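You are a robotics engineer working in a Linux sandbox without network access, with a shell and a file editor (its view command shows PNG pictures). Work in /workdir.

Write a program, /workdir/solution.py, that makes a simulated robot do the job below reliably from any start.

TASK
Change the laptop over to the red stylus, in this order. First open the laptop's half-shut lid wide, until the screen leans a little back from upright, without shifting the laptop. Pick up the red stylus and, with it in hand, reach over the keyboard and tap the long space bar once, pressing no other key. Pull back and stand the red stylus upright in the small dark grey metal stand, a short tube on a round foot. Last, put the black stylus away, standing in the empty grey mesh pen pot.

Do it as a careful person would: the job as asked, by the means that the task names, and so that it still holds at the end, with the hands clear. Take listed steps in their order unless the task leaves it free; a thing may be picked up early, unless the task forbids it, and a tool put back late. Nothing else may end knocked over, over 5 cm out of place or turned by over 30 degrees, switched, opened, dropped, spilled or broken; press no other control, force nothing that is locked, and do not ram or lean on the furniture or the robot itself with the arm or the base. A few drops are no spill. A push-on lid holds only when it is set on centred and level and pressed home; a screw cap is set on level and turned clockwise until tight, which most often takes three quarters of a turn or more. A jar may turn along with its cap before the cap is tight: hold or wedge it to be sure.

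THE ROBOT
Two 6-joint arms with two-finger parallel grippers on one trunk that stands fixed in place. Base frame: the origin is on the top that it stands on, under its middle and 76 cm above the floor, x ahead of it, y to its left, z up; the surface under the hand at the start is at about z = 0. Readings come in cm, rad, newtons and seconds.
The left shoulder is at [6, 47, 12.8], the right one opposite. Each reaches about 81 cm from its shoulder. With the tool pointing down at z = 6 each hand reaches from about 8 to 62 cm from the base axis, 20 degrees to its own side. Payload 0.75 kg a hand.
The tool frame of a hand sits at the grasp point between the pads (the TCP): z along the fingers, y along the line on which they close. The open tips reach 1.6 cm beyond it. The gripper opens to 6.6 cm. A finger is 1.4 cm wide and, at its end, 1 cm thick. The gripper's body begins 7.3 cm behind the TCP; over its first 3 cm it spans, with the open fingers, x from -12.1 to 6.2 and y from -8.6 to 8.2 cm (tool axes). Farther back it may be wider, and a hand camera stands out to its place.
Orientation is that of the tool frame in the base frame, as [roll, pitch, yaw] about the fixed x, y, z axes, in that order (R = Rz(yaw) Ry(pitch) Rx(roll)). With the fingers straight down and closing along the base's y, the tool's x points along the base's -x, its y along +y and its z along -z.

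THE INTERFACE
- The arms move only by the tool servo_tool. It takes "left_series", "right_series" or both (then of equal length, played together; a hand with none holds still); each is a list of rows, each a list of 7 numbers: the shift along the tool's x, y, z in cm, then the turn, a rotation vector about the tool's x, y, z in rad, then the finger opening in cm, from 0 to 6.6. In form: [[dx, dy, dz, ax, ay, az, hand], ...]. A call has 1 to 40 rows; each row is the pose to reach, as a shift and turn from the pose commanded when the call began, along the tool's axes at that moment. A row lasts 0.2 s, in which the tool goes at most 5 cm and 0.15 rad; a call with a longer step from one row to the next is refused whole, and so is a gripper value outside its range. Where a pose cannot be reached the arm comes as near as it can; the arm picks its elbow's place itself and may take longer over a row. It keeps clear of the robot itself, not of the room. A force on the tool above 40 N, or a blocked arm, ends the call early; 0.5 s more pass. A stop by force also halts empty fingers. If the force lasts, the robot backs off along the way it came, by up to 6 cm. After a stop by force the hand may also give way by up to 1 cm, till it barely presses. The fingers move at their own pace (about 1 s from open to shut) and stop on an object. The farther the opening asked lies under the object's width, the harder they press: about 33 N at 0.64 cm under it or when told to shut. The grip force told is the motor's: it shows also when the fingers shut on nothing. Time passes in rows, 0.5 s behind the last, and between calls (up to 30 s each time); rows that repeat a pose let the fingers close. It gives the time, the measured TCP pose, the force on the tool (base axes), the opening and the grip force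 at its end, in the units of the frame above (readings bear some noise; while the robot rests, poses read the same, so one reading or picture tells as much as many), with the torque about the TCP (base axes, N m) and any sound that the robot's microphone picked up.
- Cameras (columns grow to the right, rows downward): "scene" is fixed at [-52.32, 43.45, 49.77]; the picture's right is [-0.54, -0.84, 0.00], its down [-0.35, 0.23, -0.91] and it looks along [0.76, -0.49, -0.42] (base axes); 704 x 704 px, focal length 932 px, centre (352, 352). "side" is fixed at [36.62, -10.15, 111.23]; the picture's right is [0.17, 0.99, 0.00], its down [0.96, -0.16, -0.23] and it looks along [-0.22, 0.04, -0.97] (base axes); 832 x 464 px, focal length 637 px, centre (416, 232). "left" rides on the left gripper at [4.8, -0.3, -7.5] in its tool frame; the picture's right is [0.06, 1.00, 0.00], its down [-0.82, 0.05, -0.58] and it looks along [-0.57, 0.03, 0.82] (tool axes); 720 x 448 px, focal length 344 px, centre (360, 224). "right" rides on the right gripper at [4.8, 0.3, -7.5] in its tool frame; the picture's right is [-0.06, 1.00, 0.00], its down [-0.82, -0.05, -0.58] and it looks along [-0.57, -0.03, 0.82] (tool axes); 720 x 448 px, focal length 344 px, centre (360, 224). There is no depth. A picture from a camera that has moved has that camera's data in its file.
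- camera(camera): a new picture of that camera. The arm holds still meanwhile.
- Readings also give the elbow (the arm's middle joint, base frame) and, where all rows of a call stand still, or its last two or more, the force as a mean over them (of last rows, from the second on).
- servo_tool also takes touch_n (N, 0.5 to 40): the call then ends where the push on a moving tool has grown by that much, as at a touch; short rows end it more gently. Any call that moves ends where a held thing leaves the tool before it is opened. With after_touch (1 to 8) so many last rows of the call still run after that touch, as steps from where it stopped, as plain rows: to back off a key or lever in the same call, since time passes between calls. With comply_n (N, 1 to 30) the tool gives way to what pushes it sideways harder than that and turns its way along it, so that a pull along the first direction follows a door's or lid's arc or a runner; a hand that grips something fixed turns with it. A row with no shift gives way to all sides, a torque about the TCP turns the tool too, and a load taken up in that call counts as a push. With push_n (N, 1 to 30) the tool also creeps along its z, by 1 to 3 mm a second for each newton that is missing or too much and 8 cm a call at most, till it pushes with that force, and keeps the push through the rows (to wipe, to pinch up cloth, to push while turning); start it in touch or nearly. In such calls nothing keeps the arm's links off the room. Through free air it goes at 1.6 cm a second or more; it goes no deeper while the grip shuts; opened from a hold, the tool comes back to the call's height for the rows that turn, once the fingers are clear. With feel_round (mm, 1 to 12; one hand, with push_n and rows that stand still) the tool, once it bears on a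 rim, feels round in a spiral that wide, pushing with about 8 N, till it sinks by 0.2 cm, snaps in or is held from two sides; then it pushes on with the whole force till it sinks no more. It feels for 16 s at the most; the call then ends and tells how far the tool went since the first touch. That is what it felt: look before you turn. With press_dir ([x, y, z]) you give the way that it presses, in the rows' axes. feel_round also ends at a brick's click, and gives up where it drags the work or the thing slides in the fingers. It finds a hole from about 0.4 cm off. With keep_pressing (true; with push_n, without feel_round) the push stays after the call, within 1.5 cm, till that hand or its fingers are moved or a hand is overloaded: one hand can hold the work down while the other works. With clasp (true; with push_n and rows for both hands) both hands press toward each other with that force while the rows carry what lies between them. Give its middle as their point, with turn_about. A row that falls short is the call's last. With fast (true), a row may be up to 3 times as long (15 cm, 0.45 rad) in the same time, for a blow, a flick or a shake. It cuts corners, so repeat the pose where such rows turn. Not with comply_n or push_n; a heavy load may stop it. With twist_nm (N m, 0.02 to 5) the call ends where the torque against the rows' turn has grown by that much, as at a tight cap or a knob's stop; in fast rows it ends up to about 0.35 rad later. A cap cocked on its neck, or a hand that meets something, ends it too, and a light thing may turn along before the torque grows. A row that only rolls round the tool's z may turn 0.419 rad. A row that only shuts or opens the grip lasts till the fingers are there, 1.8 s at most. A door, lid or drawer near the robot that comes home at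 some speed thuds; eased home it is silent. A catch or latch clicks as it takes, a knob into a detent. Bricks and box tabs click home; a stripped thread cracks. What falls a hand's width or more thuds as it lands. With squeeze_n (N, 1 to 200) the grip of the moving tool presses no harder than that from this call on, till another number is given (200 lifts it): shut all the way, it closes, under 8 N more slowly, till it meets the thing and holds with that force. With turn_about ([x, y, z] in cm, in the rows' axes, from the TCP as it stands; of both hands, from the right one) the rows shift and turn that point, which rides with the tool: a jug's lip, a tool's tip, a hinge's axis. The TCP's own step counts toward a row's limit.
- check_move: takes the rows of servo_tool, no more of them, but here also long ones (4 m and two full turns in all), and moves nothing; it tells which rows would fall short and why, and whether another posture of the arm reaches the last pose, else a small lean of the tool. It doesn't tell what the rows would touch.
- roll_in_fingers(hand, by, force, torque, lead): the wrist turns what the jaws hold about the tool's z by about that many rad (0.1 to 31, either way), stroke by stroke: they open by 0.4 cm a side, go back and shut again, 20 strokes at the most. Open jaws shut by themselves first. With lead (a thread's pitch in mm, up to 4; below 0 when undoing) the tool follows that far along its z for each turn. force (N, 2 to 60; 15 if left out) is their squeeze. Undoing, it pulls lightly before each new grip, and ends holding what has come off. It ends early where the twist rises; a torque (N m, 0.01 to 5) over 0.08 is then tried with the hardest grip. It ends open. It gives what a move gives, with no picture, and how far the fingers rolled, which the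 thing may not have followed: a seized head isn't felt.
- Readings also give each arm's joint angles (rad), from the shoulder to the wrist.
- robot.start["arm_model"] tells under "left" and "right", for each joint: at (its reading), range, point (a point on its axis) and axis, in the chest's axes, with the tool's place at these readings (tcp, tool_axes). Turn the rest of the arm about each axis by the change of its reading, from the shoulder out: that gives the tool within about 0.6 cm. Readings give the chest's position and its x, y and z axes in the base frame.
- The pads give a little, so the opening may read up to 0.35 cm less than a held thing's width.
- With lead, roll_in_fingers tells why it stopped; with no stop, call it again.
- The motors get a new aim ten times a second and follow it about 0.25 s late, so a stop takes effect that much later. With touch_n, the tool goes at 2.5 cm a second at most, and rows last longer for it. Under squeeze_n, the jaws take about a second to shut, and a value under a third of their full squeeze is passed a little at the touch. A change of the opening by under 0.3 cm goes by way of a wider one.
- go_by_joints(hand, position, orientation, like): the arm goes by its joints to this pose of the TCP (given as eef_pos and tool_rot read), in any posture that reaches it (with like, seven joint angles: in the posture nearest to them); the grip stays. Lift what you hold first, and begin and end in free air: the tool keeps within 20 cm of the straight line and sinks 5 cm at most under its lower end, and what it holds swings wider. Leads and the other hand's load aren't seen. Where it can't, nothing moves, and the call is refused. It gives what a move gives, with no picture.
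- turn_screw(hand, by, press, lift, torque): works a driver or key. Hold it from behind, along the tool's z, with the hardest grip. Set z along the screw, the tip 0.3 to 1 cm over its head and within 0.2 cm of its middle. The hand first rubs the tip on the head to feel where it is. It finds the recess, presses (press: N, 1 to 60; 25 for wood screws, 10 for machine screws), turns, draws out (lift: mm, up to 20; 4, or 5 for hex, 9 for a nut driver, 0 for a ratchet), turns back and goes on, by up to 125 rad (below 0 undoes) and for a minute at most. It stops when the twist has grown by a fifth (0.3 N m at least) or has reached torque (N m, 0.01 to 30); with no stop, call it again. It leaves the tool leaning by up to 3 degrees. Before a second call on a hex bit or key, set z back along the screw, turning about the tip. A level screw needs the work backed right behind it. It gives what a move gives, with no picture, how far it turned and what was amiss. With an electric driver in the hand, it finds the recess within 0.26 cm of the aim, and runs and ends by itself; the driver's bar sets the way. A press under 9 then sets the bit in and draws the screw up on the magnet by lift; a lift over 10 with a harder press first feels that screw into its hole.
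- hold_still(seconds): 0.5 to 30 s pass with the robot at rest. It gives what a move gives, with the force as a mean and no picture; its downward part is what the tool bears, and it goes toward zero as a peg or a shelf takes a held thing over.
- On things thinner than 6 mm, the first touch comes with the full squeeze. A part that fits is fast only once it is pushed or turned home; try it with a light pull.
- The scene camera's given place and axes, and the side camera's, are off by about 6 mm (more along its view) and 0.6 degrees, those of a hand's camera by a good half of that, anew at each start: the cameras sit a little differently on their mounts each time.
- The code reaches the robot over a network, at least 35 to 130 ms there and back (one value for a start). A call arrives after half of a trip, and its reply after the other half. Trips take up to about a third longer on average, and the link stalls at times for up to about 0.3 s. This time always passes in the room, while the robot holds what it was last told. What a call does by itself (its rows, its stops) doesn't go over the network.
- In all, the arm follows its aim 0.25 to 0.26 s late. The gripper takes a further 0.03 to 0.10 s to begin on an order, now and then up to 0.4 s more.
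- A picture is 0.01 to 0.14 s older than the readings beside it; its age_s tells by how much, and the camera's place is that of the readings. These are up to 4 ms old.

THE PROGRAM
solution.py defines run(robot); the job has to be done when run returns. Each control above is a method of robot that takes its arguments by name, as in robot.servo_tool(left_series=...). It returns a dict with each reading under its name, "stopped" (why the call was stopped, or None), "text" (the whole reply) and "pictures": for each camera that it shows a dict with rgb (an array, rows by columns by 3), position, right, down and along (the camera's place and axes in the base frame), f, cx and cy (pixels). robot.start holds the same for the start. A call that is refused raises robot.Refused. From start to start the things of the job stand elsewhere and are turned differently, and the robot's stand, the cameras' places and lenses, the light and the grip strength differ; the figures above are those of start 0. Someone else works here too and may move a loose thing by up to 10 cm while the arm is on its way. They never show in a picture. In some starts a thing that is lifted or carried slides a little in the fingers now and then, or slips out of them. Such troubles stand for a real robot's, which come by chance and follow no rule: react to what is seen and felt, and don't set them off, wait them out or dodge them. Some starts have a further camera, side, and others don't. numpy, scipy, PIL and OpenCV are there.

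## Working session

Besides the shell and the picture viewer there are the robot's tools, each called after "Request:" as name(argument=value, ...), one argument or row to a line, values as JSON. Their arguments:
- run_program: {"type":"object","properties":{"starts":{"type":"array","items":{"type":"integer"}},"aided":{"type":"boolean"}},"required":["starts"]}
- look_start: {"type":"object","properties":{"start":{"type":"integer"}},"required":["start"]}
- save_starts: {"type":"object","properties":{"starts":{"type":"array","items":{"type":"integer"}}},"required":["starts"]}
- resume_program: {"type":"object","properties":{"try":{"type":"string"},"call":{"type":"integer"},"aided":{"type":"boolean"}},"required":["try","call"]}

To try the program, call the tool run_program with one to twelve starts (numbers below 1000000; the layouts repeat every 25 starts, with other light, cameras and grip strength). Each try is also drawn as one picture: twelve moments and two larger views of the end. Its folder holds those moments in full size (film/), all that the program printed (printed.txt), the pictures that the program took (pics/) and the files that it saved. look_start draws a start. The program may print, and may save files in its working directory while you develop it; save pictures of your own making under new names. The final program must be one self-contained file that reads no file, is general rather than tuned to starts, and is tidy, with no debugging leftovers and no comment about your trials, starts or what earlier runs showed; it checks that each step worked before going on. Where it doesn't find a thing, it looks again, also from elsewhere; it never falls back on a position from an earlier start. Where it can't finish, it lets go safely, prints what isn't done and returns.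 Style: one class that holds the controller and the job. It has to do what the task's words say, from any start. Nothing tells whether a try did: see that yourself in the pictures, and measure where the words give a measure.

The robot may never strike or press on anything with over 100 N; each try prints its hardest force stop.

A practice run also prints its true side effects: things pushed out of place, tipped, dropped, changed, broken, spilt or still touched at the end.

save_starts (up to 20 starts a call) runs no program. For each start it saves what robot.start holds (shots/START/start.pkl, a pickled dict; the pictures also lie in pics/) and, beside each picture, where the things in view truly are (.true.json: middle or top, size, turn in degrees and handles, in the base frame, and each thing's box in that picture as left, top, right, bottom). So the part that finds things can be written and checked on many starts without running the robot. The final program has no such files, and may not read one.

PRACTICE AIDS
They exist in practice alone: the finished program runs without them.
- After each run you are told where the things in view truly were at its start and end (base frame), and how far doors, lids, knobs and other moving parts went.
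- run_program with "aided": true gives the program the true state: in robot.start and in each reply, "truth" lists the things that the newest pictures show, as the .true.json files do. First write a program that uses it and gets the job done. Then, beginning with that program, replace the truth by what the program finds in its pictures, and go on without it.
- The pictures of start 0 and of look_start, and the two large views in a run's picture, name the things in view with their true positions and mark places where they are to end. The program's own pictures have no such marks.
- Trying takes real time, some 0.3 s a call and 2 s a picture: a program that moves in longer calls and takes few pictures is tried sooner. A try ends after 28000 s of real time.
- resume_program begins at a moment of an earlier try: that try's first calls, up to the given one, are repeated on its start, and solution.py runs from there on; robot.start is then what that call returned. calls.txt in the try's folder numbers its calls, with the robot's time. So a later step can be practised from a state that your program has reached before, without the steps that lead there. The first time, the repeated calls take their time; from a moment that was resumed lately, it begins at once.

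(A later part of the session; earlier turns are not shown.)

```bash
cd /workdir; cat src/40_job.py; cat dev/t_log.py dev/common.py dev/faults.py
```

```text
    # ------------------------------------------------------------------ ways to do each step

    def lid_paths(self, first, last, heading, pitch, side):
        """Shut fingers go under the lid's top edge, push it along its arc from one angle to another and draw back."""
        laptop = self.place["laptop"]
        rot = tool_pose(np.zeros(3), laptop[2] + heading, np.pi / 2 - pitch)[..., :3, :3]
        poses = []
        for angle in np.r_[first - 0.09, np.linspace(first - 0.03, last, 13)]:
            lid = lid_pose(laptop, angle)
            lead = (FINGER_END @ np.swapaxes(rot, -1, -2) @ lid[:3, 2]).max(-1) - rot @ FINGER_END.mean(0) @ lid[:3, 2]
            spot = carry(lid, (LID - 2.2) * X + np.outer(side, Y) + np.outer(LID_FACE - lead, Z))
            poses.append(frame(rot, spot - rot @ FINGER_END.mean(0)))
        back = -rot[..., 2]
        return np.stack([shifted(poses[0], 6 * back)] + poses + [shifted(poses[-1], 6 * back)], 1)

    @staticmethod
    def table_paths(places, held):
        """From where the hand's camera shows a place, down to where the held stylus lies there, and up again."""
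        tool = lying_stylus(places) @ np.linalg.inv(held)
        tool = shifted(tool, np.maximum(-carry(tool, FINGER_END)[..., 2].min(-1), 0)[..., None] * Z)
        eye = shifted(tool, 8 * Z - 13.5 * tool[..., :3, 2] * [1, 1, 0])
        return np.stack([eye, shifted(tool, 3 * Z), tool, shifted(tool, 7 * Z)], -3)

    @staticmethod
    def upright_paths(tip, over, heading, dip, side, held):
        """From where the hand's camera shows the goal beside the stylus, to a height over it, down and back out."""
        tool = stylus_pose(tip, heading, dip) @ np.linalg.inv(held)
        above = shifted(tool, (over - tip[..., 2:]) * Z)
        sight = np.einsum("nij,nj->ni", tool[:, :3, :3], SIGHT * (1 + np.outer(side - 1, Y)))
        to_goal = tip * [1, 1, 0] + over / 2 * Z - carry(above, CAMERA[None])[:, 0] - 3 * Z
        eye = shifted(above, 3 * Z + to_goal - sight * to_goal[:, 2:] / np.minimum(sight[:, 2:], -0.3))
        return np.stack([eye, shifted(above, 2 * Z), above, tool, shifted(tool, -7 * tool[..., :3, 2])], -3)

    def tap_ways(self, held):
        """Paths to the space bar for a held stylus, how each is liked, and what stylus and fingers may touch."""
        heading, dip = choices(HEADINGS, np.radians([90, 80, 70]))
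        bar = carry(lying(self.place["laptop"]), SPACE_BAR[None])
        paths = self.upright_paths(bar, bar[0, 2] + 1.5, heading, dip, 0 * dip, held)
        return paths, -0.8 * abs(dip - np.radians(80)), ("laptop", "table")

    def stand_ways(self, held):
        """The same for going into the stand."""
        heading, side, depth = choices(HEADINGS, [-1, 1], [1.2, 1.7, 2.2])
        tip = np.r_[self.place["stand"], 0] + np.outer(depth, Z)
        paths = self.upright_paths(tip, STAND_HEIGHT + 1, heading, np.full_like(depth, np.pi / 2), side, held)
        return paths, -0.15 * depth, ("stand", "table")

    def pot_ways(self, held):
        """The same for going into the pen pot."""
        heading, dip, ahead, depth = choices(HEADINGS[::2], np.radians([80, 70, 60]), [-1, 0, 1], [0.9, 1.7, 2.6, 3.6])
        tip = np.r_[self.place["pot"], 0] + (turn(Z, heading) @ X) * ahead[:, None] + np.outer(depth, Z)
        return self.upright_paths(tip, POT_HEIGHT + 1.5, heading, dip, 1 + 0 * dip, held), -0.3 * depth, ("table",)

    def way_worth(self, hand, ways, held, margin=0.4):
        """The worth of each of the ways to use a held stylus; none serves if it was taken backward."""
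        paths, liking, touching = ways(held)
        return liking + (self.rate(hand, paths, LOOSE, held, touching, margin) if held[0, 0] < 0 else -np.inf)

    def grasp_worth(self, name, places, uses):
        """For each hand and grasp: its worth at each place of a stylus, higher for each use that it serves in turn."""
        for hand, (tilt, behind, backward) in itertools.product(HANDS, GRASPS):
            held = grasp(tilt, behind, backward)
            worth = self.rate(hand, self.table_paths(places, held), AJAR, None, ("table", name))
            worth -= 0.01 * abs(tilt - 30) + 0.2 * backward + 8 * (behind > CLIP)
            for ways in uses if np.isfinite(worth).any() else ():
                best = self.way_worth(hand, ways, held, margin=0.6).max()
                if best == -np.inf:
                    break
                worth += 3 + best
            yield worth, hand, held

    # ------------------------------------------------------------------ handling a stylus

    def withdraw(self):
        """Takes the hand back out of where it was working."""
        if self.way_out:
            (hand, pose), self.way_out = self.way_out, None
            self.glide(hand, pose)

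    def still_there(self, name, views):
        """Finds a thing anew in fresh views and tells whether it is in its place; if not, draws back and searches."""
        before = self.place[name]
        found = self.find(name, views, before)
        change = (lying(self.place[name]) - lying(before))[:3]
        if found and np.linalg.norm(change[:, 3]) < 2 and abs(change[:, :3]).max() < 0.2:
            return True
        self.withdraw()
        self.search(name)
        return False

    def pick(self, name, uses):
        """Takes up a stylus, unless it has been moved meanwhile."""
        place = self.place[name]
        plan = self.approach([(worth[0], hand, self.table_paths(place, held), held)
                              for worth, hand, held in self.grasp_worth(name, place[None], uses)])
        if plan is None:
            self.missing = name
            raise RuntimeError(f"no hand can take the {WORDS[name]}")
        _, hand, _, held = plan
        self.grip(hand, WIDE)
        if not self.still_there(name, [self.look(hand)]):
            return
        _, above, _, up = self.table_paths(self.place[name], held)
        self.way_out, self.opening[hand] = (hand, up), AJAR
        self.glide(hand, above)
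        if not self.still_there(name, [self.look(hand)]):
            return
        if not self.settle(hand, self.table_paths(self.place[name], held)[2], PAD, (0.3, 0.3, 0.15), free=False):
            raise RuntimeError(f"the fingers didn't get down to the {WORDS[name]}")
        self.grip(hand, 0)
        if not 0.5 < self.width[hand] < 1.6:
            self.grip(hand, AJAR)
            self.missing = name
            raise RuntimeError(f"the fingers missed the {WORDS[name]}")
        self.held[hand], self.carried = held, name
        del self.place[name]
        self.withdraw()
        self.measure_held(self.look(hand))

    def lay(self, hand, uses):
        """Lays the held stylus on a clear part of the table from which it can be taken for its uses."""
        self.withdraw()
        name, held = self.carried, self.held[hand]
        places = choices(np.arange(10, 35, 4), np.arange(-32, 33, 4), HEADINGS[::3]).T
        spine = carry(lying(places, BARREL), np.outer(np.linspace(-0.5, 0.5, 5), STYLUS * X))
        room = np.min([self.fixed_distance(spine), *self.thing_distances(spine).values()], (0, 2))
        places, room = places[room > 2.5], room[room > 2.5]
        worth = self.rate(hand, self.table_paths(places, held), AJAR, held, ("table",)) + 0.1 * np.minimum(room, 7)
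        places, worth = places[worth > worth.max() - 0.6], worth[worth > worth.max() - 0.6]
        if len(places):
            worth += np.max([onward for onward, _, _ in self.grasp_worth(name, places, uses)], 0)
        plan = self.approach(list(zip(worth, itertools.repeat(hand), self.table_paths(places, held), places)))
        if plan is None:
            raise RuntimeError(f"there is no place to lay the {WORDS[name]}")
        self.measure_held(self.look(hand))
        _, above, down, up = self.table_paths(plan[3], self.held[hand])
        self.way_out = hand, up
        self.glide(hand, above)
        if not self.settle(hand, down, PAD, (1, 1, 0.3), free=False):
            raise RuntimeError(f"the {WORDS[name]} didn't get down to the table")
        self.grip(hand, AJAR)
        self.unload(hand)
        self.withdraw()

    def take(self, name, uses):
        """Gets a stylus into a hand that can do the first of the uses, by way of the table if need be."""
        for _ in range(10):
            hand = next((hand for hand in HANDS if self.held[hand] is not None), None)
            if hand is None:
                self.pick(name, uses)
            elif self.carried == name and self.way_worth(hand, uses[0], self.held[hand]).max() > -np.inf:
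                return hand
            else:
                self.lay(hand, uses if self.carried == name else ())
        raise RuntimeError(f"the {WORDS[name]} can't be held in a way that serves")

    def line_up(self, hand, goal, ways, *later):
        """Brings the held stylus over its goal, looking at both on the way; gives the last three poses of its path.

        Gives None if that must be begun anew; a stylus that is badly held is laid down first.
        """
        held = self.held[hand]
        worth = self.way_worth(hand, ways, held)
        plan = self.approach([(worth[index], hand, path, index) for index, path in enumerate(ways(held)[0])])
        for within in (0.4, 0.4 if goal == "pot" else 0.12):
            if plan is None or not self.measure_held(view := self.look(hand)):
                self.lay(hand, (ways, *later))
                return None
            if not self.still_there(goal, [view]):
                return None
            paths, _, touching = ways(self.held[hand])
            path = paths[plan[3]]
            if self.rate(hand, path[None, 1:], LOOSE, self.held[hand], touching, margin=0.1)[0] < 0:
                return None
            if not self.way_out:
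                self.glide(hand, path[1])
            self.way_out = hand, path[1]
            if not self.settle(hand, path[2], self.held[hand][:3, 3], (within, within, 0.3)):
                return None
        return path[2:]

    def bring(self, name, goal, *uses):
        """Takes a stylus and lines it up over its goal. Gives the hand and its poses: over the goal, at it, and out."""
        for _ in range(5):
            hand = self.take(name, uses)
            poses = self.line_up(hand, goal, *uses)
            if poses is not None:
                return hand, poses
            self.withdraw()
        raise RuntimeError(f"the {WORDS[name]} can't be brought to the {WORDS[goal]}")

    def stow(self, name, ways):
        """Lowers a stylus into its holder, unless it is in there, lets go of it and sees that it stands."""
        if name in self.stowed:
            return
        holder = HOLDER[name]
        hand, (above, down, out) = self.bring(name, holder, ways)
        tip = self.held[hand][:3, 3]
        for share in np.linspace(0, 1, 5)[1:]:
            pose = above + share * (down - above)
            if not self.glide(hand, pose, step=0.4, free=False) or self.miss(hand, pose, tip)[2] < -0.55:
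                raise RuntimeError(f"the {WORDS[name]} didn't go into the {WORDS[holder]}")
        self.grip(hand, LOOSE if holder == "pot" else AJAR)
        self.unload(hand)
        self.way_out = hand, out
        self.withdraw()
        self.grip(hand, WIDE)
        if not self.stands_in(name, [self.look(hand)]):
            self.search(name)
        if name not in self.stowed:
            raise RuntimeError(f"the {WORDS[name]} fell beside the {WORDS[holder]}")

    # ------------------------------------------------------------------ the steps

    def find_things(self):
        """Calibrates the arms and finds the things of the job, the lid's angle and what else is in the way."""
        views = self.survey()
        lacking = [WORDS[name] for name in WORDS if not self.find(name, views) and name not in self.place]
        if lacking or not self.measure_lid(views, "|shade|"):
            raise RuntimeError("the pictures don't show the " + " and the ".join(lacking or ["lid"]))
        self.map_clutter(views)

    def push_lid(self):
        """Pushes the lid up along its arc with shut fingers."""
        first, options = self.lid, choices(np.radians([0, -15, 15, -30, 30]), np.radians([8, 2]), [0, -4, 4])
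        paths, liking = self.lid_paths(first, OPEN, *options), -0.1 * abs(options[0]) - 0.005 * abs(options[2])
        self.lid = OPEN
        plans = [plan for hand in HANDS
                 for plan in zip(self.rate(hand, paths, 0, None, ("lid",)) + liking, itertools.repeat(hand), paths)]
        self.lid = first
        plan = self.approach(plans)
        if plan is None:
            raise RuntimeError("no hand can reach the lid")
        _, hand, path = plan
        self.grip(hand, 0)
        self.settle(hand, path[0], PAD, (0.3, 0.3, 0.3))
        if not self.measure_lid([self.look(hand)], "shade") or abs(self.lid - first) > 0.04:
            self.missing = "laptop"
            raise RuntimeError("the lid isn't where it was")
        for part, angle in zip(np.array_split(path[1:-1], 4), np.linspace(first, OPEN, 5)[1:]):
            self.way_out = hand, shifted(part[-1], -6 * part[-1, :3, 2])
            if not self.glide(hand, *part, step=1.0, free=False):
                self.way_out = hand, shifted(self.tool(hand), -6 * part[-1, :3, 2])
                break
            self.lid = angle
        self.withdraw()

    def open_lid(self):
        """Opens the lid, then measures its angle from the side."""
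        if self.lid < OPEN_ENOUGH:
            self.push_lid()
        hand = max(HANDS, key=lambda hand: abs(self.joints[hand] - PARKED).max())
        mirror, views = np.sign(self.shoulder[hand][1]), []
        side = lying(self.place["laptop"]) @ frame(pos=(HINGE[0] + 1, 12 * mirror, 8))
        for swing in (0.3, 0.7):
            wanted = side[:3, :3] @ unit(np.array([swing, -mirror, -0.9]))
            views += self.look_at(side[:3, 3], 30, lambda sights: 5 * sights @ wanted, [hand])
        if not self.measure_lid(views, "shade") or self.lid < OPEN_ENOUGH:
            raise RuntimeError("the lid isn't seen to be wide open")

    def tap_space_bar(self):
        """One short stroke down and up; a deeper one follows only if the key wasn't heard."""
        for depth in (0.75, 1.05, 1.35):
            if self.tapped:
                break
            hand, (above, down, _) = self.bring("red", "laptop", self.tap_ways, self.stand_ways)
            try:
                self.heard = ""
                self.glide(hand, shifted(down, -depth * Z), above, step=(0.45, 2.5), free=False)
            finally:
                self.tapped = "click" in self.heard
            self.withdraw()
        if not self.tapped:
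            raise RuntimeError("the space bar wasn't heard")

    def recover(self):
        """Gets clear after a mishap and finds again what has gone astray."""
        self.withdraw()
        if self.missing:
            self.search(self.missing)

    def attempt(self, words, *actions):
        """Does actions in turn and tells whether they worked; if not, prints why."""
        try:
            for action in actions:
                action()
        except (RuntimeError, ValueError, self.robot.Refused) as trouble:
            print(f"Trying to {words}: {trouble}.")
            return False
        return True

    def let_go(self):
        """Lays down what is still held and takes both hands out of the way."""
        self.missing = None
        self.attempt("draw back", self.withdraw)
        for hand in HANDS:
            if self.held[hand] is not None:
                self.attempt("lay the stylus down", partial(self.lay, hand, ()))
        for hand in HANDS:
            self.attempt(f"park the {hand} arm", self.withdraw, partial(self.park, hand))

    def run(self):
        """Does the steps in their order, each as often as it takes, and prints what is left undone."""
        steps = {"find the things": self.find_things,
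                 "open the lid": self.open_lid,
                 "tap the space bar": self.tap_space_bar,
                 "stand the red stylus in the stand": partial(self.stow, "red", self.stand_ways),
                 "put the black stylus in the pen pot": partial(self.stow, "black", self.pot_ways)}
        while steps and self.mishaps < MOST_MISHAPS:
            words, step = next(iter(steps.items()))
            if self.attempt(words, self.recover, step):
                del steps[words]
                self.mishaps = 0
            else:
                self.mishaps += 1
        self.let_go()
        print("Not done: " + "; ".join(steps) + "." if steps else "All steps are done.")


def run(robot):
    StylusJob(robot).run()


def run(robot):
    import sys,traceback
    job=StylusJob(robot);job.state=dict(robot.start);V=[];f=open('log.txt','w');depth=[0];t0=time.time()
    def L(*a): print('%4.0f'%job.state.get('clock',0),' '*depth[0],*a,file=f,flush=True)
    def short(a):
        if isinstance(a,str): return a
        if isinstance(a,(bool,np.bool_)) or a is None: return str(a)
        if callable(a): return getattr(a,'__name__','f')
        if isinstance(a,(float,np.floating)): return '%.2f'%a
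        if isinstance(a,np.ndarray) and a.size<=6: return str(a)
        if isinstance(a,list) and a and isinstance(a[0],dict): return 'v'+','.join(str(x.get('n','')) for x in a[:4])
        if isinstance(a,dict): return 'v%s'%a.get('n','')
        return '.'
    def wrap(name,post=None,pre=True,obj=job):
        fn=getattr(obj,name)
        def w(*a,**k):
            if pre: L(name,*map(short,a))
            depth[0]+=1
            try: r=fn(*a,**k)
            except Exception as e:
                depth[0]-=1
                if not getattr(e,'seen',0): e.seen=1;L('!!',name,repr(e)[:300])
                raise
            depth[0]-=1
            if post:
                m=post(r,*a,**k)
                if m is not None: L(m) if m[0]=='#' else L(name,*map(short,a),'->',m)
            return r
        setattr(obj,name,w)
    def looked(v,h):
        v['n']=len(V);v['tag']='%d %s'%(len(V),sys._getframe(2).f_code.co_name);v['place']=dict(job.place);v['lid']=job.lid;V.append(v)
    wrap('look',looked,False)
    for n in('survey','open_lid','push_lid','pick','lay','bring','stow','search','let_go','tap_space_bar'): wrap(n)
    fits=[];fit=job.fit
    def fit2(*a,**k):
        r=fit(*a,**k);fits.append(r);return r
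    job.fit=fit2
    def q():
        r=[round(float(x[1]),2) for x in sorted(fits,key=lambda x:-x[1])[:2]];fits.clear();return r
    def pl(n):
        p=job.place.get(n)
        return None if p is None else p*[1,1,57.3][:len(p)]
    wrap('find',lambda r,n,*a:f'{r} {pl(n)} {q()}',False)
    wrap('measure_lid',lambda r,*a:f'{r} {np.degrees(job.lid or 0):.1f} {q()}',False)
    def heldtxt(H):
        return 'tip %s dir %s'%(H[:3,3],H[:3,0])
    last=[None];con=job.contrast
    def con2(*a):
        r=con(*a);last[0]=(a[2][0],r[0][0]);return r
    job.contrast=con2
    wrap('measure_held',lambda r,v:f'{r} '+(f'{last[0][0]*[1,1,1,57,57]} q{last[0][1]:.2f}' if v['held'][0,0]<0 else heldtxt(v['held'])),False)
    wrap('stands_in',lambda r,*a:f'{r} {q()[0]:.2f}',False)
    wrap('settle',lambda r,h,p,pt,w,**k:None if r else f'FAILED {job.miss(h,p,pt)}',False)
    def glided(r,h,*poses,**k):
        who=[sys._getframe(i).f_code.co_name for i in range(2,5)]
        if who[0] in('stow','tap_space_bar') or who[0]=='settle':
            pt=PAD if job.held[h] is None else job.held[h][:3,3]
            return f"#{who[0]} {who[2] if who[0]=='settle' else ''} miss {job.miss(h,poses[-1],pt)} F {np.round(job.state[h+'_ft_force'])} lag {np.round(1000*(job.joints[h]-job.aim[h]))}"
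    wrap('glide',glided,False)
    wrap('travel',lambda r,*a:None if r else 'NO WAY',False)
    wrap('calibrate',lambda r:'%.4f'%r,False)
    wrap('grip',lambda r,h,o:'w %.2f'%job.state[h+'_width'] if o==0 else None,False)
    def planned(r,plans):
        who=sys._getframe(2).f_code.co_name
        if who=='look_at' and r is not None: return None
        if r is None: return who+' NONE of %d'%sum(np.isfinite(p[0]) for p in plans)
        s='%s %.2f/%.2f %s'%(who,r[0],max(p[0] for p in plans),r[1])
        if who=='pick': s+=' '+heldtxt(r[3])
        elif len(r)>3: s+=' '+str(r[3])
        return s
    wrap('approach',planned,False)
    def noted(_,r):
        job.state.update(r)
        if 'out of reach' in r['text']: return 'SHORT '+[l for l in r['text'].split('\n') if 'out of reach' in l][0][:160]
        if r.get('stopped') or r.get('heard'): return f"stopped {r.get('stopped')} heard {r.get('heard')} by {[sys._getframe(k).f_code.co_name for k in range(3,9)]}"
    wrap('note',noted,False)
    class R:
        def __getattr__(s,n):
            a=getattr(robot,n)
            if n not in('go_by_joints','servo_tool','check_move'): return a
            def c(**k):
                try: r=a(**k)
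                except robot.Refused as e: L('REFUSED',n,str(e)[:200]);raise
                if n=='check_move' and ('no clear posture' in r['text'] or len(list(k.values())[0])>1 and 'fall short' in r['text']): L('check',len(list(k.values())[0]),r['text'][:120])
                return r
            return c
    job.robot=R()
    if 'faults' in globals(): faults(job,robot,L)
    try: job.run()
    except Exception: L(traceback.format_exc());raise
    finally:
        L('real %.0f'%(time.time()-t0));dump(job,'steps.pkl',V)


import pickle,time
np.set_printoptions(precision=2,suppress=True,linewidth=170)
def dump(job, name='views.pkl', views=None):
    pickle.dump(dict(start={k:v for k,v in job.robot.start.items() if k!='pictures'},errors=job.errors,mount=job.mount,
        place=job.place,clutter=job.clutter,slack=job.more_slack,aim=job.aim,lid=job.lid,
        views=[{k:v[k] for k in ('hand','q','width','held','rgb','lens','read','tag','truth','place','lid') if k in v} for v in (job.views if views is None else views)]),open(name,'wb'))


def faults(job,robot,L):
    """practice only: false memories of places, and fingers opened while carrying"""
    rng=np.random.default_rng(int(abs(sum(robot.start['right_eef_pos'])*1e4+sum(robot.start['left_ft_force'])*1e3))+SEED)
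    def shake(name):
        a=rng.uniform(0,6.3);d=rng.uniform(4,10) if name!='laptop' else 4
        if name=='laptop': a=rng.uniform(2,4.3)
        p=job.place[name].copy();p[:2]+=d*np.array([np.cos(a),np.sin(a)])
        if name in HOLDER: p[2]+=rng.uniform(-.6,.6)
        L('FAULT moved',name,job.place[name],'believed',p);job.place[name]=p
    if 'move' in MODE:
        ft=job.find_things
        def ft2():
            ft()
            for n in WORDS:
                if n!='laptop' or rng.random()<.3: shake(n)
        job.find_things=ft2
    if 'late' in MODE:
        st=job.still_there;seen=set()
        def st2(name,views):
            if name!='laptop' and name not in seen:
                seen.add(name);L('FAULT skipped look',name);return True
            return st(name,views)
        job.still_there=st2
    if 'drop' in MODE:
        mv=job.moved;left={n:int(rng.integers(1,DROPMAX)) for n in HOLDER}
        def mv2(hand,reply,aim):
            n=job.carried
            if n and job.held[hand] is not None and job.opening[hand]==0:
                left[n]-=1
                if left[n]==0:
                    job.note(reply)
                    L('FAULT drop',n,'tip',(job.tool(hand)@job.held[hand])[:3,3],'dir',(job.tool(hand)@job.held[hand])[:3,0])
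                    robot.servo_tool(**{hand+'_series':[[0]*6+[2.5]]*3})
                    reply=robot.servo_tool(**{hand+'_series':[[0]*6+[0]]*3})
            return mv(hand,reply,aim)
        job.moved=mv2
```

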